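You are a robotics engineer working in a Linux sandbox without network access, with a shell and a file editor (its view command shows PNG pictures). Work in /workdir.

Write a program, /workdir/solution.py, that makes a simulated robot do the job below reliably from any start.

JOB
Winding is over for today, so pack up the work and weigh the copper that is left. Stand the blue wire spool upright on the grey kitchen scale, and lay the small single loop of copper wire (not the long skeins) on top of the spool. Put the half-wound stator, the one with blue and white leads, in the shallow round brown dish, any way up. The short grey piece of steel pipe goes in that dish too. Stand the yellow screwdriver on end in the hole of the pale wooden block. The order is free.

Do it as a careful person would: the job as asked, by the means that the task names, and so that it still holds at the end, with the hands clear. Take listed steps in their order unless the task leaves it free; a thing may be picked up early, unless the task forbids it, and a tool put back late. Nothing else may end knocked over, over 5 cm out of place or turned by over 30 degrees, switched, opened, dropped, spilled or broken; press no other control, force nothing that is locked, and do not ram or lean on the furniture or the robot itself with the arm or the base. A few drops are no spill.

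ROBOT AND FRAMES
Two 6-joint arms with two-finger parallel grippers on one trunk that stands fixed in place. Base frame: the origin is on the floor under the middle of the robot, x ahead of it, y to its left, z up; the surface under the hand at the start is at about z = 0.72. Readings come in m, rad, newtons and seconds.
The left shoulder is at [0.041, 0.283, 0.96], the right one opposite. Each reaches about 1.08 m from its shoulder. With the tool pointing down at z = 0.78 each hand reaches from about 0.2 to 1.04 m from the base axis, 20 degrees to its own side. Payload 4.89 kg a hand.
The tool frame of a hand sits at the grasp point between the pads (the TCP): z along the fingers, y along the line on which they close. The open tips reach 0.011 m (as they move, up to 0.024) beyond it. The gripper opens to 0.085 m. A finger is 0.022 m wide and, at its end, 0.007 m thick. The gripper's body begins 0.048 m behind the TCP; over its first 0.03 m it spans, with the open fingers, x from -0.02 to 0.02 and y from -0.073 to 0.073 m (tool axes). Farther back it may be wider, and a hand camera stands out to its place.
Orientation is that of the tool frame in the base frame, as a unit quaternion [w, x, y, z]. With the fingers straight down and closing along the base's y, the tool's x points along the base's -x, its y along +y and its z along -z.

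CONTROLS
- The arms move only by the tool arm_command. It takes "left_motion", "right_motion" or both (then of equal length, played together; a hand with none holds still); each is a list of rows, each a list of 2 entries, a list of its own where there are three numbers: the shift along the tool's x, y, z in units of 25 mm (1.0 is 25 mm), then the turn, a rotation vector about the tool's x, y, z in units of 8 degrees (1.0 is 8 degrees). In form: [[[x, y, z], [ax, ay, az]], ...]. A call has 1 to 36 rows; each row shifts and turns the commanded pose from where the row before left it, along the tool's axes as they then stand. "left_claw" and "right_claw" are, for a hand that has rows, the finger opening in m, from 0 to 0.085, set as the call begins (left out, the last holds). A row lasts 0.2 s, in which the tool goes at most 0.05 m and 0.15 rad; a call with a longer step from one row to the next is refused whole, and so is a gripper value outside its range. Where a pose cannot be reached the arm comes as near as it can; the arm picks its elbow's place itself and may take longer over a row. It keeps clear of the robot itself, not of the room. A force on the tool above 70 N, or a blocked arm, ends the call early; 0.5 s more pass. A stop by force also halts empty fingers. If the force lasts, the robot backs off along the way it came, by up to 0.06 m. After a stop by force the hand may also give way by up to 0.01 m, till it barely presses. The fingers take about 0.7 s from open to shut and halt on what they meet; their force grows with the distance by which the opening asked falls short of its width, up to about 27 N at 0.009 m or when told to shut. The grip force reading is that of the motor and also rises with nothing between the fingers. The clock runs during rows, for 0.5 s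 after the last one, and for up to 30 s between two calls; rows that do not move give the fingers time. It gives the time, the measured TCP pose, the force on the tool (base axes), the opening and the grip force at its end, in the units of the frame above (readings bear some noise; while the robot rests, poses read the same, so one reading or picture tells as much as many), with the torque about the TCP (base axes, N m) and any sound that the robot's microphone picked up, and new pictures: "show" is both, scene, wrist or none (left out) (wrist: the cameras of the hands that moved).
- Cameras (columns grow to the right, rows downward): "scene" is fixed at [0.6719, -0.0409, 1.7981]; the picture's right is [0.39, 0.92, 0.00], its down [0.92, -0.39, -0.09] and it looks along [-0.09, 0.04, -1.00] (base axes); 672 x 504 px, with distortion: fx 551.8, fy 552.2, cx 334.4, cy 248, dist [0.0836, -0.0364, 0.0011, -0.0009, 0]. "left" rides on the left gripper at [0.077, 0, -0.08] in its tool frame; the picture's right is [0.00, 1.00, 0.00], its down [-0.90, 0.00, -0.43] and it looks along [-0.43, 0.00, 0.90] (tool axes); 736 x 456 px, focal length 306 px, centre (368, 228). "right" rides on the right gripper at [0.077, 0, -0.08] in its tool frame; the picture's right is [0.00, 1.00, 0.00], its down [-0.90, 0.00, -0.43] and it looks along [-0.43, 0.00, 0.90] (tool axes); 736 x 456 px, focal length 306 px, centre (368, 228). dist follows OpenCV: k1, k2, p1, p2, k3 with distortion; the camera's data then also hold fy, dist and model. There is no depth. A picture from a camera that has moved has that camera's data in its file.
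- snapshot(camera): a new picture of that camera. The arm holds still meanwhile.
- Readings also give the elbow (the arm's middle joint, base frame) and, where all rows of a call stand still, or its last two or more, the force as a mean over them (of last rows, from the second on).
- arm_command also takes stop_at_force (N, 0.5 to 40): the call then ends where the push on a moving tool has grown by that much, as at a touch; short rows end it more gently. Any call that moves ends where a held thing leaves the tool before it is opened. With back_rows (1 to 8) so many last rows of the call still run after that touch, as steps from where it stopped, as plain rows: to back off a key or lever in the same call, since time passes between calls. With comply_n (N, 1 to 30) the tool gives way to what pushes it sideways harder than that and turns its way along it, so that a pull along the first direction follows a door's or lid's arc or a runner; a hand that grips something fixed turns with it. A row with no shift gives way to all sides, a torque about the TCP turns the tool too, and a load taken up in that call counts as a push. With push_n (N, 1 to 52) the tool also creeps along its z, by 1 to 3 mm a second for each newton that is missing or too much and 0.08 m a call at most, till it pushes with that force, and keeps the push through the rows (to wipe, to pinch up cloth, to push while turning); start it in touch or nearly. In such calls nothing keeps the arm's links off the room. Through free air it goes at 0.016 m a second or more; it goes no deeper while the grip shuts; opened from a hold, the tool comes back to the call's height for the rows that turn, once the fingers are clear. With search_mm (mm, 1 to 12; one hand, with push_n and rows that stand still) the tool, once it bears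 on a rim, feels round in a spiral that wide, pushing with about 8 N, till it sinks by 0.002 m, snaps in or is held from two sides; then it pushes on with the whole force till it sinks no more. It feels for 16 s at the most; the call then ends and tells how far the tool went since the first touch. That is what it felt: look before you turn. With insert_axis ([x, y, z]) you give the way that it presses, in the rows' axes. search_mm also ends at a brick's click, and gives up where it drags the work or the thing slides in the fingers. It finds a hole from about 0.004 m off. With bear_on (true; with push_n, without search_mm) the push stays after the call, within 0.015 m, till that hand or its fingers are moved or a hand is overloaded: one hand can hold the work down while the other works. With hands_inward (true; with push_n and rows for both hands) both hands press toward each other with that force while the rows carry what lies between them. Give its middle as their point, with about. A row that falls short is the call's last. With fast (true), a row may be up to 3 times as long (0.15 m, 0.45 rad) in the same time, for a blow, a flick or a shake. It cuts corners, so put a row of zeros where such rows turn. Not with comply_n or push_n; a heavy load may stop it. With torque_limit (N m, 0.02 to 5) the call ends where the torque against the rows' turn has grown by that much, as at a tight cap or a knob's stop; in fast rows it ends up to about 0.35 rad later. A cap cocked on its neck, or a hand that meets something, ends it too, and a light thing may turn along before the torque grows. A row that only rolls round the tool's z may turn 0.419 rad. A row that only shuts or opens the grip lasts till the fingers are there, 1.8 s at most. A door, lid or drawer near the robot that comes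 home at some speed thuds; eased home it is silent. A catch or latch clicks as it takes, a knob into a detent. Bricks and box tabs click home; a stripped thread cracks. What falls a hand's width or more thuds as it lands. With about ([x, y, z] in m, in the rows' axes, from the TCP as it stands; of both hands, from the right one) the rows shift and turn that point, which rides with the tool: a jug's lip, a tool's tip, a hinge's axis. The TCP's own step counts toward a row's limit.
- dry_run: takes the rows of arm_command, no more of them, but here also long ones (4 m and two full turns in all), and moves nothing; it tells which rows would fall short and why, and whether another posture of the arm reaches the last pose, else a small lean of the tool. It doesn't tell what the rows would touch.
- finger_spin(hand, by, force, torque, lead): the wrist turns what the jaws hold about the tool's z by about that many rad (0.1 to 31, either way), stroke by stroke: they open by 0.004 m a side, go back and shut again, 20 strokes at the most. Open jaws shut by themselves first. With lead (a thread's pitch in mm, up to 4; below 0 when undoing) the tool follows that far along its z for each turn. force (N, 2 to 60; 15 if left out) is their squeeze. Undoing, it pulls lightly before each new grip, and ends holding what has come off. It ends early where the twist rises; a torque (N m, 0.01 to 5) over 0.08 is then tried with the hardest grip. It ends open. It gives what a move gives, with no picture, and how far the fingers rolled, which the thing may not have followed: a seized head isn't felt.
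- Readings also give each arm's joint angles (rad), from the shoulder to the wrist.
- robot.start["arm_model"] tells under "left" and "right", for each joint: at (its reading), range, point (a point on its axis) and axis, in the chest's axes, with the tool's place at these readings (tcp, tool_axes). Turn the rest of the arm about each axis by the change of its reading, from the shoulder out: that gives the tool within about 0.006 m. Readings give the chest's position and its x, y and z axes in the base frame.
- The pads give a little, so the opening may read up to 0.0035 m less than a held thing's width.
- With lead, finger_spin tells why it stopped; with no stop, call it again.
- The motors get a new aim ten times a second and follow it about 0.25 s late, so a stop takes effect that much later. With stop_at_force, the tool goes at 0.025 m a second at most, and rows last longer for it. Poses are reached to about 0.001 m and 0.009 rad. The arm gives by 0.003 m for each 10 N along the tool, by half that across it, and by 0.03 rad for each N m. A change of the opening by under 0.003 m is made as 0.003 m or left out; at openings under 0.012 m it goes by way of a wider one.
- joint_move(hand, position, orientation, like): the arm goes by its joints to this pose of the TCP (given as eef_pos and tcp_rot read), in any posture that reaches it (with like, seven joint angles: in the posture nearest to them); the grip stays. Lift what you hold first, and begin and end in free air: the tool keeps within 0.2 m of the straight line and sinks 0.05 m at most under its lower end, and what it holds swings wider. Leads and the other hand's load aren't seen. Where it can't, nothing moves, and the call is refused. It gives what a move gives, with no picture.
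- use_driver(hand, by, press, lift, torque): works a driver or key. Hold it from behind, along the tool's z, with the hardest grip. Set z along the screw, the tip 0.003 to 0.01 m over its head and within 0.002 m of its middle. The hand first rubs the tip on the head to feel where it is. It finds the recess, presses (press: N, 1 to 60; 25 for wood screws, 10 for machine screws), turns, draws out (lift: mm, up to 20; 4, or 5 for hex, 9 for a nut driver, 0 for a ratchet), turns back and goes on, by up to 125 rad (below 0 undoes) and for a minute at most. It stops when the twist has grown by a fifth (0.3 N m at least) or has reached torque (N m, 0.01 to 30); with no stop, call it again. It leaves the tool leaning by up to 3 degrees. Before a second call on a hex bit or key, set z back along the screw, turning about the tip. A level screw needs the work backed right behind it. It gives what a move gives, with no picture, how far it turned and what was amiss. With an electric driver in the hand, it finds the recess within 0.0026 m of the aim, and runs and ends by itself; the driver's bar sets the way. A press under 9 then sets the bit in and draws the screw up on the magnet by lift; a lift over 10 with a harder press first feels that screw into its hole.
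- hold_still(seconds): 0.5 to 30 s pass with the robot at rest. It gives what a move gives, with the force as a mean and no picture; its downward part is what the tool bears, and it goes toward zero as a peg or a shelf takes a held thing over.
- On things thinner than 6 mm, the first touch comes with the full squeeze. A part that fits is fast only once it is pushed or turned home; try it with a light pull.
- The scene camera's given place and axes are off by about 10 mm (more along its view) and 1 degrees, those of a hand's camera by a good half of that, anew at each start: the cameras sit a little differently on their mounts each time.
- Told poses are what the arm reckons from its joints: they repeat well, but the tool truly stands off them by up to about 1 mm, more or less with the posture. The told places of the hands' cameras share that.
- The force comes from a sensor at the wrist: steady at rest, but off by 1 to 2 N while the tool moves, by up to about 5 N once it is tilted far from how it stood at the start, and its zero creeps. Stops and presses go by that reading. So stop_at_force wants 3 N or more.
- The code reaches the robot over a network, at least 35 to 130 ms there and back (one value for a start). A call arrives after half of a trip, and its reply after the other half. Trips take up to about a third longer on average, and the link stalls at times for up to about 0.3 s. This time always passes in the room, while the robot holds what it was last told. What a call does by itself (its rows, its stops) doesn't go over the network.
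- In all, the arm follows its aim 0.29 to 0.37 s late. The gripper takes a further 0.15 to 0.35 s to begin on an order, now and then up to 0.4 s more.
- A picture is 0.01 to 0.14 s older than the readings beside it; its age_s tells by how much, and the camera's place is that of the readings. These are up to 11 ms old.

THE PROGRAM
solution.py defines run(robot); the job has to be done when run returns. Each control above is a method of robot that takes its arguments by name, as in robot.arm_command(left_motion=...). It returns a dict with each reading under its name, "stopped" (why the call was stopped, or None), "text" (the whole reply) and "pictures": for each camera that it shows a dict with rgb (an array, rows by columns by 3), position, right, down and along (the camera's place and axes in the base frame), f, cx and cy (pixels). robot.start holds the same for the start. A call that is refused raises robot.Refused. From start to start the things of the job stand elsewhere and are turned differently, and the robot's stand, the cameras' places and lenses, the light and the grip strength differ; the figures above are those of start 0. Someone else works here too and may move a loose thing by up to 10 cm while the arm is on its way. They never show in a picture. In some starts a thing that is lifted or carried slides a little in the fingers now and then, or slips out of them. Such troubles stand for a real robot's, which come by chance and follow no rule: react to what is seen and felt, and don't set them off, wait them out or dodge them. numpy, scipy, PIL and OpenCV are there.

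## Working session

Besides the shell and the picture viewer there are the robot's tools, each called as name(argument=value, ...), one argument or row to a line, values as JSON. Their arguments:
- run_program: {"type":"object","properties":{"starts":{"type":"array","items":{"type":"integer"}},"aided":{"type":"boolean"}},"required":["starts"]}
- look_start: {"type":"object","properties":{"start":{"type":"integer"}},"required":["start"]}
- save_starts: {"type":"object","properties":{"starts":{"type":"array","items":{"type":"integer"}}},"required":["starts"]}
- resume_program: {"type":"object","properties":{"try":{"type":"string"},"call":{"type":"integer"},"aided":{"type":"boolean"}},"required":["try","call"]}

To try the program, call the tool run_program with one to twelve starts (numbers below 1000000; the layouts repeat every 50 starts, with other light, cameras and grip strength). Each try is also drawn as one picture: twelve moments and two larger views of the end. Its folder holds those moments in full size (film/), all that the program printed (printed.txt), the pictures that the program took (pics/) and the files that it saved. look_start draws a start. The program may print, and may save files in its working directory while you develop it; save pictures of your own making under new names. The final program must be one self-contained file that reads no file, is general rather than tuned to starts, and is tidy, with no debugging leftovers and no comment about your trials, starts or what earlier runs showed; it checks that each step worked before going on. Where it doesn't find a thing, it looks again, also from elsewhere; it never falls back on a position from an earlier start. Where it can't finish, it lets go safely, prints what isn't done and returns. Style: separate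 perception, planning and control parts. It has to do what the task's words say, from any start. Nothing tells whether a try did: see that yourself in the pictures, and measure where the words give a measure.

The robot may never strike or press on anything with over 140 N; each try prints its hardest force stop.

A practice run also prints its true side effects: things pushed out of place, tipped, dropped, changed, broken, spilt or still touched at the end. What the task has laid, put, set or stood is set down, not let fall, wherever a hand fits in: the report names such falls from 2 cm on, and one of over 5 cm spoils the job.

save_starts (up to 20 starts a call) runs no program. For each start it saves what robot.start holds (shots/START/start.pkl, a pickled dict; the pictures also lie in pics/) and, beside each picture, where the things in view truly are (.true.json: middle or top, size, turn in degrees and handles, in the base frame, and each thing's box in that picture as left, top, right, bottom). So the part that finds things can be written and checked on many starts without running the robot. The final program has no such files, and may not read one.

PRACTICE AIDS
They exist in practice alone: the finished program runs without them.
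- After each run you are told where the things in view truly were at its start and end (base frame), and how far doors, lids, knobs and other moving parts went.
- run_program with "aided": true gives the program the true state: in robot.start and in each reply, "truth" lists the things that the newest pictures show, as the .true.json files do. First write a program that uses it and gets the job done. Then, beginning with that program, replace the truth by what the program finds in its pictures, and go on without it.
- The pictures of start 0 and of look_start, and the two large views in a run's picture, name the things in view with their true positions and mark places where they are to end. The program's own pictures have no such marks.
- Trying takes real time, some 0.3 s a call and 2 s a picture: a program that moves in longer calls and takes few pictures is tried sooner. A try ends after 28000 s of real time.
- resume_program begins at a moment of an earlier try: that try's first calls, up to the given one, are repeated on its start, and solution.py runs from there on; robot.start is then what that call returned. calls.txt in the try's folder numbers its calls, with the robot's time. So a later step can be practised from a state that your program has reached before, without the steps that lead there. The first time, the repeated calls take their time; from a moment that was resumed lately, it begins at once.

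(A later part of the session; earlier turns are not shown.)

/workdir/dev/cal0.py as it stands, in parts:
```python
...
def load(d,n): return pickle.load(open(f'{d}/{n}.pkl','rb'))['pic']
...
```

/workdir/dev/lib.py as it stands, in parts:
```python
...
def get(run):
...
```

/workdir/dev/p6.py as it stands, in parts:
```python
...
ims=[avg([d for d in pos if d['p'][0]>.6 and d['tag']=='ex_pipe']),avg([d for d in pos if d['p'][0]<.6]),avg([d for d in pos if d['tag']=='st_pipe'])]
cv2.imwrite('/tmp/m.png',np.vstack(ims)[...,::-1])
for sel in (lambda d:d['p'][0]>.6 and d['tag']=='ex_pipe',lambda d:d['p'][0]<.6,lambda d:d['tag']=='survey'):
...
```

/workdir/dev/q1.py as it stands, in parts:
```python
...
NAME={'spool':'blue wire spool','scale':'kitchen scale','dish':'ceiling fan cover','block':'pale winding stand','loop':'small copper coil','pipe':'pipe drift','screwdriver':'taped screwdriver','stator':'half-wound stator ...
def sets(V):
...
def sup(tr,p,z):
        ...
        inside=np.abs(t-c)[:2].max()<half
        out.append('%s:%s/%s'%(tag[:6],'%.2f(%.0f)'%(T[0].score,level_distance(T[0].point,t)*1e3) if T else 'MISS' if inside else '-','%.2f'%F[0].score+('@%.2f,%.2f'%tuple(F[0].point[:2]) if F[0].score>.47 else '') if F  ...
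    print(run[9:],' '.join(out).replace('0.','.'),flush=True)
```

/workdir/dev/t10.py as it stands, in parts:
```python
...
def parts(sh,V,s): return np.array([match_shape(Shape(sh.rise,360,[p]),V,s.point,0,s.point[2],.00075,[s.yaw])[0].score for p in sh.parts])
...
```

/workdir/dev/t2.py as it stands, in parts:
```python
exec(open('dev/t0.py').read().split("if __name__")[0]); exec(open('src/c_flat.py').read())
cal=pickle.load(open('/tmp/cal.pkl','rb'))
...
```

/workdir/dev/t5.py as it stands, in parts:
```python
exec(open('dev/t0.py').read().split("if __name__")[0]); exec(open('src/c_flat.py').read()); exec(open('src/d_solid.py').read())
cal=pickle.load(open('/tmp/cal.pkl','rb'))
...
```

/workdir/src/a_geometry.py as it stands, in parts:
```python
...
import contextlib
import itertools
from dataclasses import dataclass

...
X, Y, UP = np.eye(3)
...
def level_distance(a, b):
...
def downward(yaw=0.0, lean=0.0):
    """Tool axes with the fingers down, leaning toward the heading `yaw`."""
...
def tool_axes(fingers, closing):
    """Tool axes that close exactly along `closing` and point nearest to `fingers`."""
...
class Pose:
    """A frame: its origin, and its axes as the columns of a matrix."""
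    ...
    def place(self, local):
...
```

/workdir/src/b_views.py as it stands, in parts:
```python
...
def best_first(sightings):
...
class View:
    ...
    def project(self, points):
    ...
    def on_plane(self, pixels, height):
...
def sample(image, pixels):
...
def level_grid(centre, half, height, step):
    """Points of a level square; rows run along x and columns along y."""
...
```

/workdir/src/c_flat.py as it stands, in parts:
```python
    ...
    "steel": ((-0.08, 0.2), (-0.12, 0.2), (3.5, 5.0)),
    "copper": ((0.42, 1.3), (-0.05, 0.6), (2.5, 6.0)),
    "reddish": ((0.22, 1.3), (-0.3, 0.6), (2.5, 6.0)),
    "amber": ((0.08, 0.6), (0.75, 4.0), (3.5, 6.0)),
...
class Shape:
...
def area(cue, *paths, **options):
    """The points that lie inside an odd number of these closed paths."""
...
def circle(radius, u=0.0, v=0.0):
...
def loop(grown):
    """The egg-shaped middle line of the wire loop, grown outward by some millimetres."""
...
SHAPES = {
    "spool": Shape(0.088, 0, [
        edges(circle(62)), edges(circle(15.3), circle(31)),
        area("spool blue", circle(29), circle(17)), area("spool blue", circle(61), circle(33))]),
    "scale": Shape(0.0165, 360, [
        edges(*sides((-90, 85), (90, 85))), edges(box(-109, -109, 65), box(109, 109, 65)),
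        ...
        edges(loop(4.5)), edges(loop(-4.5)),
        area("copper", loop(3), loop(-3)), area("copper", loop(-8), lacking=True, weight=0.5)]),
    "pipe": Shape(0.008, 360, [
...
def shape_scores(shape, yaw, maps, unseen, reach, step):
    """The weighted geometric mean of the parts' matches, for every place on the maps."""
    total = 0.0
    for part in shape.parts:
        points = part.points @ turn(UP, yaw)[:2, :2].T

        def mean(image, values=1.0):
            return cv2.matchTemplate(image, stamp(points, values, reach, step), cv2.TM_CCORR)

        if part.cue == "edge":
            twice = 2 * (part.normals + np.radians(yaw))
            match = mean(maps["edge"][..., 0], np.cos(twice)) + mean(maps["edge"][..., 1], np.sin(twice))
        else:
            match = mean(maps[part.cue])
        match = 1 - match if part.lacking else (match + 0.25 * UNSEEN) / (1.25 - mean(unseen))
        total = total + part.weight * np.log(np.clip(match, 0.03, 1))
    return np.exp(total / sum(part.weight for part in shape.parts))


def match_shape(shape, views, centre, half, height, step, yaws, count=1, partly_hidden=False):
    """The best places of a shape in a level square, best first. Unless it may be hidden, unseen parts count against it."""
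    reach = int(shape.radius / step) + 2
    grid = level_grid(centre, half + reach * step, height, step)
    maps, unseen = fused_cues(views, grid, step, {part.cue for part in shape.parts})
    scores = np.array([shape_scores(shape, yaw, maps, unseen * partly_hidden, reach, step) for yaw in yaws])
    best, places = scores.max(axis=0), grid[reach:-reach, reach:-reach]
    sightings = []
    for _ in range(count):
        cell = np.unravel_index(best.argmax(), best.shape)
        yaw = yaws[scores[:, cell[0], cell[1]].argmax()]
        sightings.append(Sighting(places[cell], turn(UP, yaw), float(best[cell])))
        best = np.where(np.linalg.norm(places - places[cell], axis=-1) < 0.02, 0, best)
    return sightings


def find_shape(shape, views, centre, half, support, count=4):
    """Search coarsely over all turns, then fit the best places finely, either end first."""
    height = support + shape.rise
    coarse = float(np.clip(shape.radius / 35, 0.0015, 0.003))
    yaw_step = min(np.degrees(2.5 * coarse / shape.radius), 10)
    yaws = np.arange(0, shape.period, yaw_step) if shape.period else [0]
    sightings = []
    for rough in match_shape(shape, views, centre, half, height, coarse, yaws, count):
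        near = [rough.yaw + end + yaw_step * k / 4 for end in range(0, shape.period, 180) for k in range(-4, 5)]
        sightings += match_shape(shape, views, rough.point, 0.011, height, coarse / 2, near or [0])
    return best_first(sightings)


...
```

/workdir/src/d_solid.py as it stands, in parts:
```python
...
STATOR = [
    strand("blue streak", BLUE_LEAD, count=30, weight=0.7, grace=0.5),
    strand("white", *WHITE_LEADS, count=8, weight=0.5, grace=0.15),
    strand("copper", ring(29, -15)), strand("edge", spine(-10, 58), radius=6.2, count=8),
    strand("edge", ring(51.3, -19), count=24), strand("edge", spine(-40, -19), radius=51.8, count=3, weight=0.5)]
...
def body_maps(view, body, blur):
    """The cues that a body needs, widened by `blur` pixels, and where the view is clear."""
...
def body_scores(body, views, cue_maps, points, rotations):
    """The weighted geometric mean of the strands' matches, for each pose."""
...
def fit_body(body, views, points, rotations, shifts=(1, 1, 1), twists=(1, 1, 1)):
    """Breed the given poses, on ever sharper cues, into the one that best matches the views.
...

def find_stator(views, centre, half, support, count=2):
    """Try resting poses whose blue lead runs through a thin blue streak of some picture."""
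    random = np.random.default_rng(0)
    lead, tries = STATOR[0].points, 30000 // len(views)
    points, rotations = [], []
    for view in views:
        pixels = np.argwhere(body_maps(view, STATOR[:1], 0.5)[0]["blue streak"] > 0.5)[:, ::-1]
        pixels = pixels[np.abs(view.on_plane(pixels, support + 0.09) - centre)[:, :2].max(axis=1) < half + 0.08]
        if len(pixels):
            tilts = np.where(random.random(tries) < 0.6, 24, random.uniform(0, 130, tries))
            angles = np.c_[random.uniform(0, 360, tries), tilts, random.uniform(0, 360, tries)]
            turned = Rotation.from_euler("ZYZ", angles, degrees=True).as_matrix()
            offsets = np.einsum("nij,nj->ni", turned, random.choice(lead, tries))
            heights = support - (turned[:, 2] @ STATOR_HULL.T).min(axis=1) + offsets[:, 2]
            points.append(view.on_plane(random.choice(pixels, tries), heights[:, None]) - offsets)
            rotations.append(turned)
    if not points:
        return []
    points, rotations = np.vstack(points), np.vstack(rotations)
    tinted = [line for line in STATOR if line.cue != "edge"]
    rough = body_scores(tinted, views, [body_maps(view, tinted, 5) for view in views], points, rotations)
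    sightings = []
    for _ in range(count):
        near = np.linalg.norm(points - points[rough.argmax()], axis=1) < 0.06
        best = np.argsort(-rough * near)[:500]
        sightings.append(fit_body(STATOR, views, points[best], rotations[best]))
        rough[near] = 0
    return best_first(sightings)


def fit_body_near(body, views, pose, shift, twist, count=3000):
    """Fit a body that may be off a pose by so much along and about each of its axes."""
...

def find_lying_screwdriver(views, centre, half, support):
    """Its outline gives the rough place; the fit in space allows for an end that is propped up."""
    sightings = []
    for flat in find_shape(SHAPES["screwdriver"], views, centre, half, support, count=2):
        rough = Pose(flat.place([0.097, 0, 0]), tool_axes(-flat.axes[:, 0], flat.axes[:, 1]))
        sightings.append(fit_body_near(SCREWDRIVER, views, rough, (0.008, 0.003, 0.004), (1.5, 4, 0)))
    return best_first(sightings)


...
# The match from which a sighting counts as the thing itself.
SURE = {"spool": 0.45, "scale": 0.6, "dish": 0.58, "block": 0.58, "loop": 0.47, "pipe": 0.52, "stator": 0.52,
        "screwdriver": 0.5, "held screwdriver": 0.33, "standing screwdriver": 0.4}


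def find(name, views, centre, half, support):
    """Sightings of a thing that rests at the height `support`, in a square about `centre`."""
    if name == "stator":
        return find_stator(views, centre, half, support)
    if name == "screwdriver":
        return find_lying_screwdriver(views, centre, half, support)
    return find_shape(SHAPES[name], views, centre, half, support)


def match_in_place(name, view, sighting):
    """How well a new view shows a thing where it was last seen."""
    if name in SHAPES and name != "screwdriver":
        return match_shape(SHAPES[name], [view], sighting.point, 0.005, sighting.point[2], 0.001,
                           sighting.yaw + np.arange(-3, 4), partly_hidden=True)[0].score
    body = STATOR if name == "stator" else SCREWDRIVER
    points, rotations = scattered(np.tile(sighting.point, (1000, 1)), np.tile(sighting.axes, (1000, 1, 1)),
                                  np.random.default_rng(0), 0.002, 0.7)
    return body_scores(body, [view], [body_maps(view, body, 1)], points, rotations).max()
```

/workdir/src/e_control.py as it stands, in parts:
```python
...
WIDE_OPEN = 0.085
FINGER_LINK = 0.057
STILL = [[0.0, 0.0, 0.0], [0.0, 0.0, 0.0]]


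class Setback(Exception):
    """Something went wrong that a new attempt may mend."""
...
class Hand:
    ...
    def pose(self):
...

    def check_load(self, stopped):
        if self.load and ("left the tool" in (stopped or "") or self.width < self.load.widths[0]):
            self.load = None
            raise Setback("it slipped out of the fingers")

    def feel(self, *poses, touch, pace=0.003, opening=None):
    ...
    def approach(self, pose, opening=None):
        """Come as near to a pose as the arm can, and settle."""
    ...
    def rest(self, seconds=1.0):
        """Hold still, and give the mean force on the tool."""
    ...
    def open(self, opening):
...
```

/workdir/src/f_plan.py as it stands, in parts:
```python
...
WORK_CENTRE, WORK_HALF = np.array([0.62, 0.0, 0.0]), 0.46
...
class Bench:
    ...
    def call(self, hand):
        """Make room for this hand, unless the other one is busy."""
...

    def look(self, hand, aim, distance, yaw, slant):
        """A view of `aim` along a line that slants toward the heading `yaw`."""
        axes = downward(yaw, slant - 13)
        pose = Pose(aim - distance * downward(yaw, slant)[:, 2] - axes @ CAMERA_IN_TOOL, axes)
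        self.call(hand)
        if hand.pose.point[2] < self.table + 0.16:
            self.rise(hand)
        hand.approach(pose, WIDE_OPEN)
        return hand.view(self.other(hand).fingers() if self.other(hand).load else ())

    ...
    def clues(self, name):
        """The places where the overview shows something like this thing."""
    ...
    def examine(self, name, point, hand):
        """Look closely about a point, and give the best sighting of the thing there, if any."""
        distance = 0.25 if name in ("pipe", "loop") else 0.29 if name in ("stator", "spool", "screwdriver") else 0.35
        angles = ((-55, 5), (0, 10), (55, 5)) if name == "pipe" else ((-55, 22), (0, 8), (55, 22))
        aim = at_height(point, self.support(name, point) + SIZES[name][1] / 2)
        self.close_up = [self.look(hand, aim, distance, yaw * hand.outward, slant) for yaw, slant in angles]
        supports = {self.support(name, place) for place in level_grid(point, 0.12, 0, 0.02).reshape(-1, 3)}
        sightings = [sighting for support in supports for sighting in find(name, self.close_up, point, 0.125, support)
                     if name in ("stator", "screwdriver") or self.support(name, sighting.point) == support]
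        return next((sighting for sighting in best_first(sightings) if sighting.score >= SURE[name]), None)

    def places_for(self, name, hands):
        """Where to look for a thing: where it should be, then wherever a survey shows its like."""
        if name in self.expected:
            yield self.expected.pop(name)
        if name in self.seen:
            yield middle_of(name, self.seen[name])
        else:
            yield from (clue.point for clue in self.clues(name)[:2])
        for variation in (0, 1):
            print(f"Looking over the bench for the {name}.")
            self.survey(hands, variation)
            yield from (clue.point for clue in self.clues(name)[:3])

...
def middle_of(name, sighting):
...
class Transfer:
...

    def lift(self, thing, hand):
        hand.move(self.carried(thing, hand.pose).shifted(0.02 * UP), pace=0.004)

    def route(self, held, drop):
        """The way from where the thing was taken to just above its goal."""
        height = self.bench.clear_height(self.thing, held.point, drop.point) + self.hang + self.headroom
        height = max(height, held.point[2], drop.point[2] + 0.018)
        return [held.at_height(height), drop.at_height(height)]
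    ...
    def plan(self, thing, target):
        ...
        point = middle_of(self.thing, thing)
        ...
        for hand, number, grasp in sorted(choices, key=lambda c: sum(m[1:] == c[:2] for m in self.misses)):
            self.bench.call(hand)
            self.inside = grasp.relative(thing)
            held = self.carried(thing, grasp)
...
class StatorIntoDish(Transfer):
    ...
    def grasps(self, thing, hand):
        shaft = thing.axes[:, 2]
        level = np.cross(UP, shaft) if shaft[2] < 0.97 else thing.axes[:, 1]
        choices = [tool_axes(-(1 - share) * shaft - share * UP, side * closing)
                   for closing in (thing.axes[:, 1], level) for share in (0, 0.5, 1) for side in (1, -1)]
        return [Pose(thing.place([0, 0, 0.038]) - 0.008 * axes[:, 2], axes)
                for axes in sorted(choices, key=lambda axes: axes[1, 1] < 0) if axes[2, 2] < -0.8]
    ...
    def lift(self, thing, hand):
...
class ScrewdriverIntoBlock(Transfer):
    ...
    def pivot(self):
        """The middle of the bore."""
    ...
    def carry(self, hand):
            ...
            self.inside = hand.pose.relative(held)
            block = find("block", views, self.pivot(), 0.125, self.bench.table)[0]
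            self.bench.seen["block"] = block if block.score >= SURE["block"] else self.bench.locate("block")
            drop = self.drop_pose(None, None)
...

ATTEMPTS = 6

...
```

```bash
cd /workdir; python3 - <<'E'
p='src/d_solid.py'; s=open(p).read()
a=s.index('def find(name'); b=s.index('def match_in_place')
s=s[:a]+'''def find(name, views, centre, half, support, count=4):
    """Sightings of a thing that rests at the height `support`, in a square about `centre` and within reach."""
    finder = {"stator": find_stator, "screwdriver": find_lying_screwdriver, "pipe": find_pipe}.get(name)
    sightings = (finder or functools.partial(find_shape, SHAPES[name]))(views, centre, half, support, count)
    return [sighting for sighting in sightings if np.linalg.norm(sighting.point[:2]) < REACH]


'''+s[b:]
s=s.replace("def find_stator(views, centre, half, support, count=2):","def find_stator(views, centre, half, support, count):")
s=s.replace("def find_lying_screwdriver(views, centre, half, support):","def find_lying_screwdriver(views, centre, half, support, count):")
s=s.replace('half, support, count=2):\n        rough','half, support, count):\n        rough')
s=s.replace('''"standing screwdriver": 0.4}
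''','''"standing screwdriver": 0.4}
REACH = 1.05
''')
s=s.replace("def find(name, views, centre, half, support, count=4):","def find(name, views, centre, half, support, count):")
open(p,'w').write(s)
p='src/c_flat.py'; s=open(p).read()
s=s.replace("support, count=4):","support, count):")
open(p,'w').write(s)
p='src/a_geometry.py'; s=open(p).read()
s=s.replace("import itertools\n","import functools\nimport itertools\n")
open(p,'w').write(s)
p='src/e_control.py'; s=open(p).read()
s=s.replace('''    def check_load(self, stopped):
        if self.load and ("left the tool" in (stopped or "") or self.width < self.load.widths[0]):
            self.load = None
            raise Setback("it slipped out of the fingers")
''','''    def feels_load(self):
        return self.width >= self.load.widths[0] and self.grip_force > LEAST_GRIP

    def check_load(self, stopped):
        """A thing that has only slid is felt again once the fingers have settled."""
        if self.load and (not self.feels_load() or "left the tool" in (stopped or "")):
            self.readings.update(self.robot.hold_still(seconds=2))
            if not self.feels_load():
                self.load = None
                raise Setback("it slipped out of the fingers")
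''')
s=s.replace("FINGER_LINK = 0.057\n","FINGER_LINK = 0.057\nLEAST_GRIP = 0.4        # newtons that the fingers feel of the softest load\n")
open(p,'w').write(s)
p='src/f_plan.py'; s=open(p).read()
s=s.replace('''        if name == "stator":
            return find_stator(self.overview, WORK_CENTRE, WORK_HALF, self.table, count=3)
        return find_shape(SHAPES[name], self.overview, WORK_CENTRE, WORK_HALF, self.table, count=5)
''','''        return find(name, self.overview, WORK_CENTRE, WORK_HALF, self.table, count=10 if name == "pipe" else 4)
''')
s=s.replace('''        sightings = [sighting for support in supports for sighting in find(name, self.close_up, point, 0.125, support)
''','''        sightings = [sighting for support in supports
                     for sighting in find(name, self.close_up, point, 0.125, support, count=3)
''')
s=s.replace("yield from (clue.point for clue in self.clues(name)[:2])","yield from (middle_of(name, clue) for clue in self.clues(name)[:3])")
s=s.replace("yield from (clue.point for clue in self.clues(name)[:3])","yield from (middle_of(name, clue) for clue in self.clues(name)[:3])")
s=s.replace('''    def look(self, hand, aim''','''    def make_ready(self, hand):
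        """Make room for this hand, and draw it in if its arm is stretched."""
        self.call(hand)
        if hand.pose.point[0] > 0.78:
            hand.approach(Pose(np.array([0.74, hand.pose.point[1], self.travel_height]), downward()))

    def look(self, hand, aim''')
s=s.replace('''            self.bench.call(hand)
            self.inside = grasp''','''            self.bench.make_ready(hand)
            self.inside = grasp''')
s=s.replace('''        shaft = thing.axes[:, 2]
        level = np.cross(UP, shaft) if shaft[2] < 0.97 else thing.axes[:, 1]
        choices = [tool_axes(-(1 - share) * shaft - share * UP, side * closing)
                   for closing in (thing.axes[:, 1], level) for share in (0, 0.5, 1) for side in (1, -1)]
''','''        """Along the shaft if the arm reaches that far; else upright, or leaning away from the robot."""
        shaft = thing.axes[:, 2]
        level = np.cross(UP, shaft) if shaft[2] < 0.97 else thing.axes[:, 1]
        choices = [tool_axes(fingers, side * closing) for closing in (thing.axes[:, 1], level, np.cross(X, shaft))
                   for fingers in (-shaft, -shaft - UP, -UP, 0.2 * X - UP, 0.4 * X - UP) for side in (1, -1)]
''')
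s=s.replace('''    def lift(self, thing, hand):
        super().lift(thing, hand)
        hand.rest()
        if hand.grip_force < 0.4:
            raise Setback("the fingers did not keep it")

''','')
s=s.replace('''            block = find("block", views, self.pivot(), 0.125, self.bench.table)[0]
''','''            block = find("block", views, self.pivot(), 0.125, self.bench.table, count=2)[0]
''')
s=s.replace("ATTEMPTS = 6","ATTEMPTS = 8")
open(p,'w').write(s)
E
cat > dev/q4.py <<'E'
# re-runs every logged examine / survey through the current find(); prints true score / best false score
from q1 import *
for run in sys.argv[2:]:
    V,z,L=get(run); cnt={}; out=[]
    for tag,i,vs in sets(V):
        cnt[tag]=cnt.get(tag,0)+1
        for name in sys.argv[1].split(','):
            if tag not in('survey','ex_'+name) or cnt[tag]>(1 if tag=='survey' else 4): continue
            tr=vs[-1].e['truth']; t=np.array(tr[NAME[name]]['centre'])
            c,half,n=(WORK_CENTRE,WORK_HALF,10 if name=='pipe' else 4) if tag=='survey' else (vs[len(vs)//2].on_plane(vs[0].centre-[0,75],z),0.125,3)
            s=z if tag=='survey' else sup(tr,c,z) if name in('pipe','stator') else z+.018 if name in('spool','loop') and level_distance(t,tr[NAME['scale']]['centre'])<.09 else z
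            t0=time.time(); S=find(name,vs,c,half,s,n); dt=time.time()-t0
            T=[q for q in S if level_distance(middle_of(name,q),t)<0.015]; F=[q for q in S if level_distance(middle_of(name,q),t)>0.022]
            inside=np.abs(t-c)[:2].max()<half
            out.append('%s%s:%s/%s'%(name[:4],'*%.0fs'%dt if tag=='survey' else '','%.2f(%.0f)'%(T[0].score,level_distance(middle_of(name,T[0]),t)*1e3) if T else 'MISS' if inside else '-','%.2f'%F[0].score if F else '-'))
    print(run[9:],' '.join(out).replace('0.','.'),flush=True)
E
cd runs; A=$(ls -d 025_* 024_*); cd ..; set -- $A; export OMP_NUM_THREADS=1; (python3 dev/q4.py pipe,loop $1 $2 $3 $4 $5 $6 $7 > /tmp/a.txt &  python3 dev/q4.py pipe,loop $8 $9 ${10} ${11} ${12} ${13} ${14} > /tmp/b.txt; wait); cat /tmp/a.txt /tmp/b.txt
```

```text
0 pipe*8s:.60(1)/.26 loop*5s:.65(1)/.49 pipe:.63(0)/.37 pipe:.71(1)/.00 loop:.67(1)/- loop:MISS/.26 loop:-/.50 loop:-/.49
1 pipe*9s:.59(1)/.36 loop*4s:.64(1)/.49 pipe:.66(1)/.19 pipe:.68(1)/.01 loop:.67(2)/- loop:MISS/.24 loop:-/.50 loop:-/.50
15 pipe*9s:.46(1)/.05 loop*4s:.64(2)/.49 pipe:-/.02 pipe:-/.02 pipe:-/.01 pipe:-/.02 loop:.66(3)/-
17 pipe*9s:.62(1)/.38 loop*5s:.67(1)/.49 pipe:.70(1)/.23 pipe:.71(0)/.34 pipe:-/.29 pipe:-/.31 loop:.70(1)/- loop:-/.21 loop:.53(3)/- loop:.54(3)/-
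52 pipe*9s:.57(3)/.39 loop*4s:.65(2)/.49 pipe:.64(2)/.34 pipe:.70(1)/.02 loop:.68(2)/-
53 pipe*9s:.59(0)/.37 loop*5s:.64(2)/.50 pipe:.67(1)/.10 pipe:.65(1)/.21 loop:.67(2)/- loop:.60(2)/-
54 pipe*9s:.57(1)/.39 loop*4s:.65(1)/.49 pipe:-/.01 pipe:-/.01 pipe:-/.01 pipe:-/.01 loop:.68(1)/-
55 pipe*8s:.61(1)/.35 loop*4s:.66(1)/.51 pipe:.61(1)/.06 pipe:.52(1)/.02 pipe:.64(1)/.06 pipe:.69(2)/.27 loop:.69(1)/- loop:-/.22 loop:.57(1)/-
56 pipe*9s:.59(1)/.41 loop*4s:.65(2)/.49 pipe:.63(1)/.10 pipe:.70(1)/.01 loop:.66(2)/-
58 pipe*9s:.54(0)/.33 loop*4s:.64(1)/.46 pipe:.62(1)/.10 pipe:.63(0)/.07 pipe:-/.33 pipe:-/.34 loop:.65(2)/-
59 pipe*9s:.63(2)/.23 loop*5s:.64(2)/.46 pipe:.59(2)/.01 pipe:.71(1)/.33 loop:.69(3)/-
61 pipe*10s:.56(0)/.39 loop*5s:.63(1)/.45 pipe:.61(0)/.38 pipe:.71(0)/.13 loop:.68(2)/-
64 pipe*9s:.56(1)/.38 loop*4s:.65(2)/.49 pipe:-/.01 pipe:-/.06 pipe:-/.01 pipe:-/.01 loop:.67(3)/-
72 pipe*10s:.59(1)/.20 loop*5s:.64(1)/.49 pipe:.62(1)/.02 pipe:.72(0)/.36 loop:.67(2)/-
```

```bash
cd /workdir; python3 - <<'E'
p='src/c_flat.py'; s=open(p).read()
s=s.replace("places - places[cell], axis=-1) < 0.02, 0, best)","places - places[cell], axis=-1) < 0.8 * shape.radius, 0, best)")
open(p,'w').write(s)
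p='src/d_solid.py'; s=open(p).read()
s=s.replace('"pipe": 0.52','"pipe": 0.47')
open(p,'w').write(s)
E
cat > /tmp/t.py <<'E'
import sys; sys.path.insert(0,'dev')
from q1 import *
ims=[]; keep=[]
for run,ks in (('024_start0',(0,2,3)),('025_start17',(0,2,3,4,5,6)),('025_start53',(1,)),('025_start55',(2,))):
    V,z,L=get(run); S=[s for s in sets(V) if s[0]=='ex_loop']
    for k in ks:
        tag,i,vs=S[k]; c=vs[1].on_plane(vs[0].centre-[0,75],z)
        for q in find('loop',vs,c,.125,z,2):
            if q.score<.4: continue
            g=q.place(level_grid([0,0],.07,0,.0007)); im=np.ascontiguousarray(sample(vs[1].rgb,vs[1].project(g)))
            for gr in(4.5,-4.5): cv2.polylines(im,[(loop(gr)[:,::-1]/.7+100).astype(np.int32)],True,(0,255,0),1)
            cv2.putText(im,'%s %d %.2f'%(run[9:],k,q.score),(2,12),0,.45,(255,255,0),1); ims.append(im)
while len(ims)%8: ims.append(ims[0]*0)
cv2.imwrite('/tmp/m.png',np.vstack([np.hstack(ims[i:i+8]) for i in range(0,len(ims),8)])[...,::-1])
E
python3 /tmp/t.py
```

```text
(no output)
```

View /tmp/m.png

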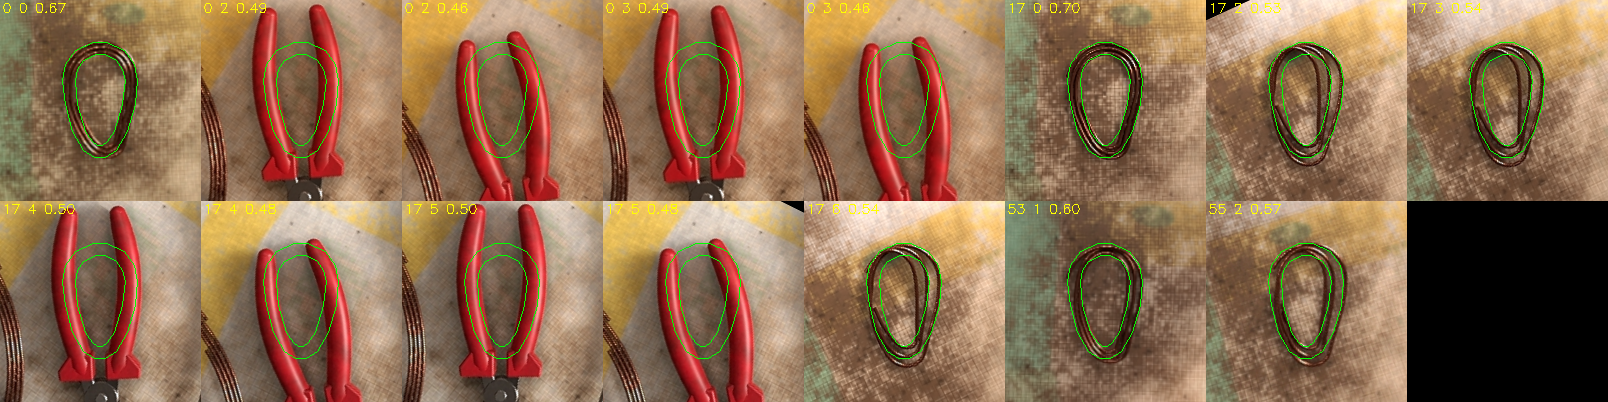

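```bash
cd /workdir; python3 - <<'E'
p='src/c_flat.py'; s=open(p).read()
s=s.replace('''        area("copper", loop(3), loop(-3)), area("copper", loop(-8), lacking=True, weight=0.5)]),''','''        area("copper", loop(3), loop(-3)), area("copper", loop(-8), lacking=True, weight=0.5),
        area("copper", loop(20), loop(10), lacking=True, weight=0.5), area("red", loop(3), loop(-3), lacking=True)]),''')
s=s.replace('''    "reddish":''','''    "red": ((0.85, 3.0), (-0.3, 0.18), (3.5, 6.0)),
    "reddish":''')
open(p,'w').write(s)
E
export OMP_NUM_THREADS=1; sed -i "s/(1 if tag=='survey' else 4)/(2 if tag=='survey' else 7)/" dev/q4.py; (python3 dev/q4.py loop 024_start0 025_start17 025_start53 025_start59 > /tmp/a.txt &  python3 dev/q4.py loop 025_start55 024_start1 025_start15 025_start54 025_start52 > /tmp/b.txt; wait); cat /tmp/a.txt /tmp/b.txt
```

```text
0 loop*6s:.74(1)/.54 loop:.75(1)/.39 loop:MISS/.38 loop*7s:MISS/.54 loop:-/.55 loop:-/.55 loop:-/.56 loop:-/.55 loop:-/.54
17 loop*7s:.76(1)/.56 loop*7s:.76(1)/.56 loop:.77(1)/.39 loop:-/.33 loop:.65(1)/.36 loop:.65(3)/.37 loop:-/.58 loop:-/.56 loop:.65(3)/.37
53 loop*7s:.73(2)/.56 loop:.76(2)/.39 loop:.70(1)/.38
59 loop*7s:.73(1)/.53 loop:.77(3)/.36
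55 loop*6s:.74(1)/.55 loop*7s:.75(1)/.54 loop:.77(1)/.36 loop:-/.34 loop:.67(1)/.39
1 loop*7s:.73(1)/.55 loop:.75(2)/.39 loop:MISS/.37 loop*7s:MISS/.55 loop:-/.54 loop:-/.53 loop:-/.54 loop:-/.55 loop:-/.55
15 loop*7s:.73(2)/.56 loop:.75(3)/.40
54 loop*7s:.75(1)/.57 loop:.77(2)/.40
52 loop*7s:.74(2)/.54 loop*7s:.74(2)/.53 loop:.76(2)/.45
```

```bash
cd /workdir; cat > /tmp/t.py <<'E'
import sys; sys.path.insert(0,'dev')
from q1 import *
for run in ('024_start0','025_start17','025_start15','025_start52','025_start59','025_start54'):
    V,z,L=get(run); tr=V[12].e['truth']
    for nm,t in(('loop',tr[NAME['loop']]['centre']),('pliers',tr['pliers handle']['centre'] if 'pliers handle' in tr else np.add(tr[NAME['pipe']]['centre'],[-.086,0,0]))):
        vs=next(s for s in sets(V) if s[0]==('ex_loop' if nm=='loop' else 'ex_screwdriver'))[2]
        q=find('loop',vs,np.array(t),.02,z,1)[0]; pts=q.place(np.c_[SHAPES['loop'].parts[2].points,np.zeros(len(SHAPES['loop'].parts[2].points))])
        c=np.log(np.vstack([sample(cv2.GaussianBlur(v.rgb,(0,0),.6),v.project(pts)[None])[0] for v in vs])+8.); T=np.c_[c[:,0]-c[:,1],c[:,1]-c[:,2],c.mean(1)]; T=T[T[:,0]>.42]
        print(run,nm,'%.2f'%q.score,len(T),np.percentile(T,[5,25,50,75,95],axis=0).T.round(2).tolist())
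E
python3 /tmp/t.py
```

```text
024_start0 loop 0.76 2924 [[0.44, 0.5, 0.55, 0.61, 0.73], [0.29, 0.36, 0.41, 0.47, 0.57], [3.39, 3.62, 3.77, 3.98, 4.32]]
024_start0 pliers 0.51 2949 [[0.58, 0.84, 1.2, 1.46, 1.86], [-0.08, 0.01, 0.05, 0.08, 0.25], [3.64, 4.18, 4.37, 4.69, 5.04]]
025_start17 loop 0.77 3141 [[0.45, 0.52, 0.59, 0.68, 0.85], [0.2, 0.26, 0.31, 0.36, 0.44], [3.15, 3.5, 3.7, 3.9, 4.23]]
025_start17 pliers 0.51 2928 [[0.55, 0.83, 1.2, 1.45, 1.78], [-0.19, -0.09, -0.03, 0.0, 0.14], [3.59, 4.2, 4.41, 4.71, 5.09]]
025_start15 loop 0.75 2809 [[0.44, 0.5, 0.55, 0.6, 0.71], [0.25, 0.31, 0.36, 0.41, 0.49], [3.58, 3.8, 3.95, 4.12, 4.41]]
025_start15 pliers 0.51 2976 [[0.48, 0.77, 1.09, 1.35, 1.76], [-0.15, -0.08, -0.04, 0.0, 0.24], [3.75, 4.35, 4.71, 4.93, 5.21]]
025_start52 loop 0.76 3103 [[0.44, 0.51, 0.57, 0.62, 0.72], [0.25, 0.33, 0.38, 0.44, 0.54], [3.42, 3.61, 3.77, 3.97, 4.36]]
025_start52 pliers 0.50 2935 [[0.58, 0.87, 1.17, 1.41, 1.81], [-0.13, -0.09, -0.06, 0.0, 0.24], [3.66, 4.12, 4.32, 4.58, 4.88]]
025_start59 loop 0.77 3177 [[0.44, 0.51, 0.56, 0.61, 0.7], [0.21, 0.29, 0.33, 0.37, 0.44], [3.72, 3.89, 4.02, 4.2, 4.53]]
025_start59 pliers 0.44 2495 [[0.54, 0.96, 1.16, 1.33, 1.7], [-0.15, -0.11, -0.07, 0.03, 0.16], [3.89, 4.11, 4.3, 4.49, 4.67]]
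025_start54 loop 0.76 2941 [[0.45, 0.52, 0.58, 0.62, 0.69], [0.26, 0.3, 0.34, 0.38, 0.44], [3.61, 3.78, 3.92, 4.1, 4.41]]
025_start54 pliers 0.51 3040 [[0.51, 0.75, 1.06, 1.31, 1.71], [-0.13, -0.05, -0.02, 0.01, 0.25], [3.63, 4.2, 4.6, 4.89, 5.13]]
```

```bash
cd /workdir; python3 - <<'E'
p='src/c_flat.py'; s=open(p).read()
s=s.replace(''', area("red", loop(3), loop(-3), lacking=True)]),''',''']),''')
s=s.replace('''    "red": ((0.85, 3.0), (-0.3, 0.18), (3.5, 6.0)),
''','')
s=s.replace('"copper": ((0.42, 1.3), (-0.05, 0.6), (2.5, 6.0))','"copper": ((0.42, 1.0), (0.2, 0.7), (2.5, 6.0))')
open(p,'w').write(s)
E
export OMP_NUM_THREADS=1; (python3 dev/q4.py loop,stator 024_start0 025_start17 025_start53 025_start59 025_start72 025_start58 > /tmp/a.txt &  python3 dev/q4.py loop,stator 025_start55 024_start1 025_start15 025_start54 025_start52 > /tmp/b.txt; wait); cat /tmp/a.txt /tmp/b.txt
```

```text
0 loop*7s:.69(1)/.46 stat*18s:.69(1)/.32 stat:.67(2)/- stat:.62(1)/.40 loop:.70(1)/.31 loop:MISS/.29 loop*7s:MISS/.46 stat*16s:.63(1)/.48 loop:-/.48 loop:-/.47 loop:-/.50 loop:-/.47 loop:-/.47 stat:.61(1)/.40
17 loop*6s:.70(1)/.48 stat*16s:.68(1)/- loop*7s:.71(1)/.48 stat*16s:.69(1)/- stat:.69(2)/.29 stat:.63(2)/.41 loop:.73(1)/.31 loop:-/.25 loop:.58(1)/.28 loop:.59(3)/.29 loop:-/.50 loop:-/.49 loop:.59(3)/.29 stat:.63(2)/.43
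53 loop*6s:.67(2)/.48 stat*14s:.67(1)/- stat:.70(1)/- stat:.69(1)/.39 loop:.71(2)/.31 loop:.64(1)/.30 stat:.64(1)/.38
59 loop*6s:.67(1)/.46 stat*16s:.68(1)/.32 stat:.67(1)/.32 stat:.60(1)/.38 loop:.72(3)/.31 stat:.62(2)/.38
72 loop*6s:.67(1)/.45 stat*15s:.68(0)/- stat:.69(0)/.33 stat:.71(1)/.43 stat:.65(1)/.41 stat:.62(1)/.37 loop:.71(2)/.31 stat:.61(1)/.39
58 loop*6s:.68(1)/.47 stat*16s:.67(1)/.32 loop*7s:.68(1)/.48 stat*16s:.66(2)/- stat:.66(2)/.32 stat:.61(1)/.42 loop:.69(2)/.27 stat:.62(1)/.40
55 loop*7s:.69(1)/.47 stat*18s:.64(1)/- loop*7s:.70(1)/.46 stat*16s:.64(1)/.36 stat:.63(2)/.34 stat:.64(2)/.32 stat:.63(2)/.35 stat:.62(2)/.28 stat:.63(2)/.31 stat:.62(2)/- loop:.72(1)/.28 loop:-/.26 loop:.61(1)/.31
1 loop*7s:.68(1)/.47 stat*17s:.67(1)/- stat:.70(1)/.40 stat:.62(1)/.42 loop:.70(2)/.31 loop:MISS/.28 loop*7s:MISS/.47 stat*16s:.69(1)/.36 loop:-/.47 loop:-/.45 loop:-/.46 loop:-/.47 loop:-/.47 stat:.60(1)/.42
15 loop*6s:.68(2)/.48 stat*14s:.64(2)/.35 stat:.64(2)/.33 stat:.74(1)/.41 stat:.67(0)/.35 stat:.64(1)/.46 loop:.70(3)/.32 stat:.62(1)/.46
54 loop*6s:.69(1)/.49 stat*15s:.65(1)/- stat:.65(1)/.42 stat:.65(1)/.38 loop:.72(2)/.32 stat:.62(1)/.40
52 loop*6s:.69(2)/.47 stat*15s:.67(2)/.32 stat:.70(2)/.31 stat:.64(1)/.41 stat:.64(1)/.40 loop*6s:.69(2)/.46 stat*15s:.64(1)/- stat:.65(1)/.37 stat:.64(1)/.43 stat:.52(11)/.33 stat:.65(1)/.38 loop:.71(2)/.37
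```

```bash
cd /workdir; cat > /tmp/t.py <<'E'
import sys; sys.path.insert(0,'dev')
from q1 import *
ims=[]; keep=[]
for run,ks in (('024_start0',(2,4,5)),('025_start17',(2,4,5)),('024_start1',(2,5))):
    V,z,L=get(run); S=[s for s in sets(V) if s[0]=='ex_loop']
    for k in ks:
        tag,i,vs=S[k]; c=vs[1].on_plane(vs[0].centre-[0,75],z)
        for q in find('loop',vs,c,.125,z,2):
            if q.score<.42: continue
            g=q.place(level_grid([0,0],.07,0,.0007)); im=np.ascontiguousarray(sample(vs[1].rgb,vs[1].project(g)))
            for gr in(4.5,-4.5): cv2.polylines(im,[(loop(gr)[:,::-1]/.7+100).astype(np.int32)],True,(0,255,0),1)
            cv2.putText(im,'%s %d %.2f'%(run[9:],k,q.score),(2,12),0,.45,(255,255,0),1); ims.append(im)
while len(ims)%8: ims.append(ims[0]*0)
cv2.imwrite('/tmp/m.png',np.vstack([np.hstack(ims[i:i+8]) for i in range(0,len(ims),8)])[...,::-1])
E
python3 /tmp/t.py
```

```text
(no output)
```

View /tmp/m.png

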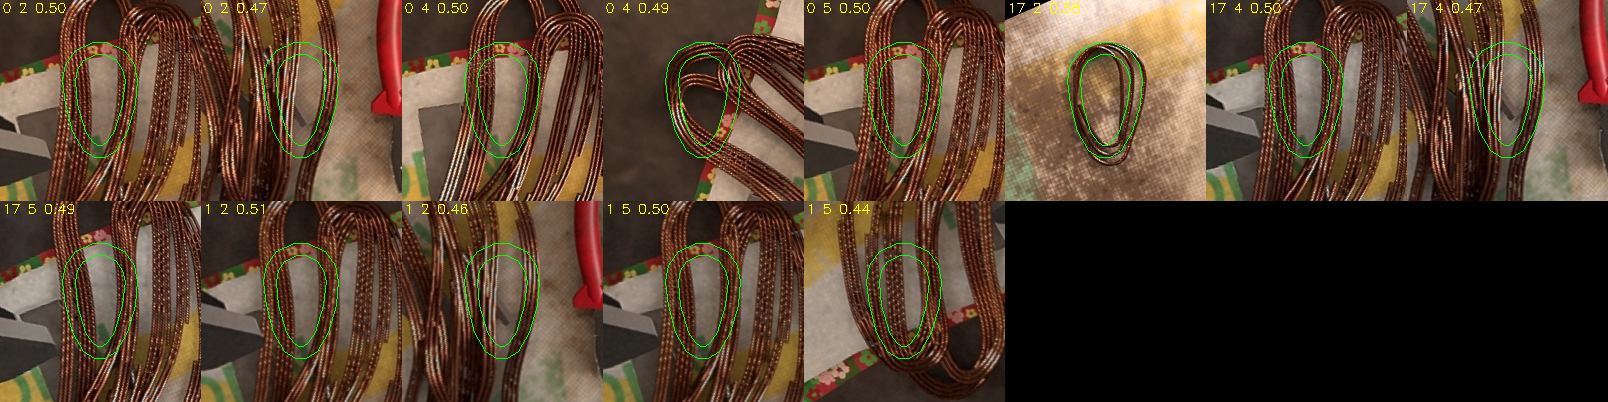

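```bash
cd /workdir; python3 - <<'E'
p='src/c_flat.py'; s=open(p).read()
s=s.replace('area("copper", loop(20), loop(10), lacking=True, weight=0.5)','area("copper", loop(22), loop(10), lacking=True, weight=3)')
s=s.replace("return np.exp(total / sum(part.weight for part in shape.parts))","return np.exp(total / sum(part.weight for part in shape.parts if not part.lacking))")
s=s.replace('''"""The weighted geometric mean of the parts' matches, for every place on the maps."""''','''"""The weighted geometric mean of the parts' matches, less for what should be lacking, all over the maps."""''')
open(p,'w').write(s)
p='src/d_solid.py'; s=open(p).read()
s=s.replace('''        rough[near] = 0
    return best_first(sightings)
''','''        rough[near] = 0
    sightings = best_first(sightings)
    second_fit = fit_body_near(STATOR, views, sightings[0], (0.008,) * 3, (12, 12, 40))
    return best_first([second_fit, sightings[0]])[:1] + sightings[1:]
''')
open(p,'w').write(s)
E
export OMP_NUM_THREADS=1; sed -i "s/(2 if tag=='survey' else 7)/(1 if tag=='survey' else 7)/" dev/q4.py; (python3 dev/q4.py loop,pipe 024_start0 025_start17 025_start53 025_start59 025_start72 025_start58 025_start64 > /tmp/a.txt &  (python3 dev/q4.py loop,pipe 025_start55 024_start1 025_start15 025_start54;  python3 dev/q4.py stator 025_start52) > /tmp/b.txt; wait); cat /tmp/a.txt /tmp/b.txt
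```

```text
0 loop*7s:.61(1)/.28 pipe*10s:.52(1)/.20 pipe:.55(0)/.28 pipe:.64(1)/.01 loop:.63(1)/.17 loop:MISS/.19 loop:-/.26 loop:-/.27 loop:-/.29 loop:-/.27 loop:-/.27
17 loop*5s:.62(2)/.29 pipe*9s:.53(1)/.28 pipe:.63(1)/.18 pipe:.64(0)/.24 pipe:-/.25 pipe:-/.22 pipe:-/.23 pipe:-/.22 pipe:-/.26 loop:.64(1)/.18 loop:-/.16 loop:.48(1)/.18 loop:.48(3)/.18 loop:-/.27 loop:-/.26 loop:.48(3)/.18
53 loop*6s:.58(1)/.28 pipe*10s:.50(0)/.27 pipe:.59(1)/.08 pipe:.57(1)/.16 loop:.63(2)/.17 loop:.55(1)/.19
59 loop*6s:.56(2)/.26 pipe*10s:.54(2)/.18 pipe:.51(2)/.01 pipe:.64(1)/.23 loop:.61(2)/.18
72 loop*5s:.59(2)/.27 pipe*9s:.50(1)/.15 pipe:.53(1)/.02 pipe:.65(0)/.26 loop:.63(2)/.17
58 loop*6s:.60(2)/.28 pipe*10s:.45(0)/.25 pipe:.54(1)/.27 pipe:.56(0)/.06 pipe:-/.24 pipe:-/.24 pipe:.58(1)/.06 pipe:-/.04 pipe:-/.01 loop:.60(3)/.17
64 loop*6s:.61(2)/.28 pipe*10s:.47(1)/.29 pipe:-/.03 pipe:-/.05 pipe:-/.03 pipe:-/.02 pipe:-/.03 pipe:-/.03 loop:.62(3)/.17
55 loop*7s:.61(0)/.28 pipe*10s:.53(1)/.25 pipe:.52(1)/.24 pipe:.43(1)/.29 pipe:.56(1)/.10 pipe:.62(2)/.20 loop:.65(1)/.17 loop:-/.17 loop:.50(1)/.19
1 loop*5s:.59(1)/.29 pipe*9s:.50(1)/.26 pipe:.58(1)/.26 pipe:.60(1)/.01 loop:.62(2)/.17 loop:MISS/.17 loop:-/.26 loop:-/.27 loop:-/.27 loop:-/.26 loop:-/.29
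15 loop*6s:.60(2)/.28 pipe*9s:.38(1)/.08 pipe:-/.01 pipe:-/.02 pipe:-/.01 pipe:-/.01 pipe:-/.01 pipe:-/.01 loop:.62(3)/.18
54 loop*6s:.61(1)/.28 pipe*10s:.48(1)/.29 pipe:-/.01 pipe:-/.01 pipe:-/.01 pipe:-/.01 pipe:-/.01 pipe:-/.01 pipe:-/.01 loop:.63(1)/.18
52 stat*17s:.67(2)/.32 stat:.70(2)/.31 stat:.64(1)/.41 stat:.64(1)/.40 stat:.65(1)/.37 stat:.64(1)/.43 stat:.52(11)/.33 stat:.65(1)/.38
```

```bash
cd /workdir; sed -i 's/"loop": 0.47, "pipe": 0.47/"loop": 0.37, "pipe": 0.38/' src/d_solid.py; cat > /tmp/t.py <<'E'
import sys; sys.path.insert(0,'dev')
from q1 import *
V,z,L=get('025_start52'); S=[s for s in sets(V) if s[0]=='ex_stator']; tag,i,vs=S[5]
tr=vs[-1].e['truth'][NAME['stator']]; c=vs[1].on_plane(vs[0].centre-[0,75],z); print(tr,c)
q=find('stator',vs,c,.125,z,3)[0]; print(q.score,q.point,q.axes[:,2])
g=find('stator',S[1][2],np.array(tr['centre']),.125,z,3)[0]; print(g.score,g.point,g.axes[:,2],body_scores(STATOR,vs,[body_maps(v,STATOR,1) for v in vs],g.point[None],g.axes[None]))
ims=[]
for v in vs:
    im=v.rgb.copy()
    for s,col in((q,(255,0,0)),(g,(0,255,0))):
        for l in STATOR[2:]:
            for p in v.project(s.place(l.points)): cv2.circle(im,tuple(p.astype(int).tolist()),1,col,-1)
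    c=v.project(g.point).astype(int); ims.append(cv2.resize(cv2.copyMakeBorder(im,150,150,150,150,0)[c[1]+30:c[1]+270,c[0]+30:c[0]+270],None,fx=2,fy=2))
cv2.imwrite('/tmp/m.png',np.hstack(ims)[...,::-1])
E
python3 /tmp/t.py
```

```text
{'name': 'half-wound stator', 'centre': [0.866, 0.046, 0.779], 'size': [0.102, 0.102, 0.12], 'yaw': -95.0, 'tilt': 21, 'foot_top_z': [0.698, 0.86]} [0.845 0.005 0.722]
0.5223214338755429 [0.856 0.05  0.778] [-0.267 -0.178  0.947]
0.639552220481386 [0.867 0.046 0.78 ] [ 0.169 -0.323  0.931] [0.586]
```

View /tmp/m.png

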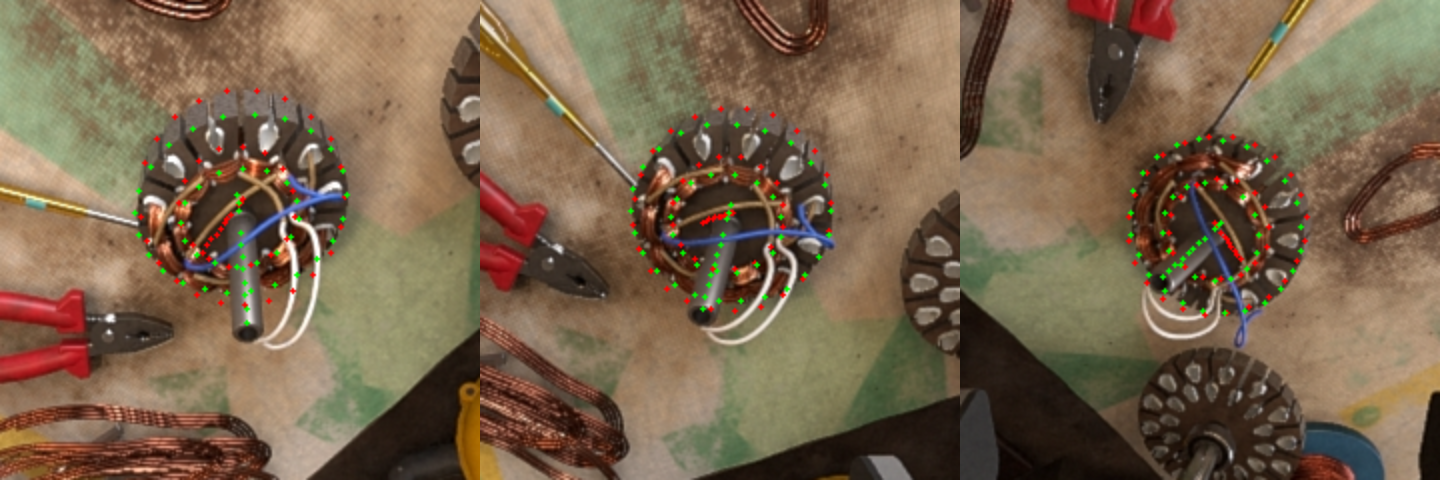

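```bash
cd /workdir; python3 - <<'E'
p='src/d_solid.py'; s=open(p).read()
s=s.replace('''    second_fit = fit_body_near(STATOR, views, sightings[0], (0.008,) * 3, (12, 12, 40))
    return best_first([second_fit, sightings[0]])[:1] + sightings[1:]
''','''    core, leans = np.array([0, 0, -0.018]), rotations[:5000]
    second_fit = fit_body(STATOR, views, sightings[0].place(core) - leans @ core, leans)
    return best_first([second_fit, sightings[0]])[:1] + sightings[1:]
''')
s=s.replace('''    """Try resting poses whose blue lead runs through a thin blue streak of some picture."""''','''    """Try resting poses whose blue lead runs through a thin blue streak, then all leans about the core found."""''')
open(p,'w').write(s)
E
export OMP_NUM_THREADS=1; (python3 dev/q4.py stator 025_start52 025_start15 025_start59 > /tmp/a.txt &  python3 dev/q4.py spool,scale,dish,block,screwdriver 025_start15 025_start55 025_start59 > /tmp/b.txt; wait); cat /tmp/a.txt /tmp/b.txt
```

```text
52 stat*19s:.67(2)/.32 stat:.70(2)/.31 stat:.64(1)/.41 stat:.64(1)/.40 stat:.65(1)/.37 stat:.65(1)/.43 stat:.52(11)/.33 stat:.65(1)/.38
15 stat*20s:.64(2)/.35 stat:.64(2)/.33 stat:.74(1)/.41 stat:.67(0)/.35 stat:.64(1)/.46 stat:.62(0)/.46
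59 stat*21s:.68(1)/.32 stat:.67(1)/.32 stat:.60(1)/.38 stat:.62(2)/.38
15 spoo*1s:.71(1)/.36 scal*8s:.77(1)/.45 dish*1s:.75(1)/.24 bloc*2s:.78(1)/.38 scre*15s:.80(2)/.25 dish:.74(2)/.22 dish:.74(1)/.23 dish:.74(1)/.22 dish:.74(1)/.24 dish:.74(1)/.21 dish:.74(1)/.22 dish:.74(1)/.22 scal:.77(1)/.39 spoo:.74(1)/.34 scal:.73(1)/.37 spoo:.55(9)/.35 spoo:.61(8)/.35 spoo:.72(0)/.37 spoo:.72(0)/.37 spoo:.55(1)/.34 bloc:.75(1)/.35 scre:.81(2)/.37 spoo:.56(0)/.33
55 spoo*1s:.74(1)/.31 scal*8s:.79(1)/.47 dish*1s:.74(0)/.27 bloc*2s:.72(1)/.35 scre*16s:.81(3)/.33 dish:.73(1)/.17 dish:.74(0)/.18 dish:.74(0)/.18 dish:.74(1)/.18 dish:.74(0)/.18 dish:.74(1)/.18 dish:.73(1)/.19 scal:.78(1)/.40 spoo:.75(2)/.35 scal:.78(0)/.40 spoo:.74(1)/.34 spoo:.72(1)/.37 spoo:.72(1)/.36 spoo:.73(1)/.36 spoo:.72(1)/.37 spoo:.57(1)/.34 bloc:.76(1)/.34 scre:.83(3)/.35
59 spoo*1s:.71(2)/.32 scal*10s:.78(2)/.51 dish*1s:.76(2)/.27 bloc*2s:.78(1)/.38 scre*16s:.84(4)/.18 dish:.75(2)/.19 dish:.76(2)/.19 scal:.79(2)/.37 spoo:.72(2)/.29 spoo:.67(2)/.34 spoo:.68(2)/.32 spoo:.51(2)/.32 bloc:.77(2)/.38 scre:.87(3)/.41 spoo:.51(2)/.30 spoo:.51(2)/.30
```

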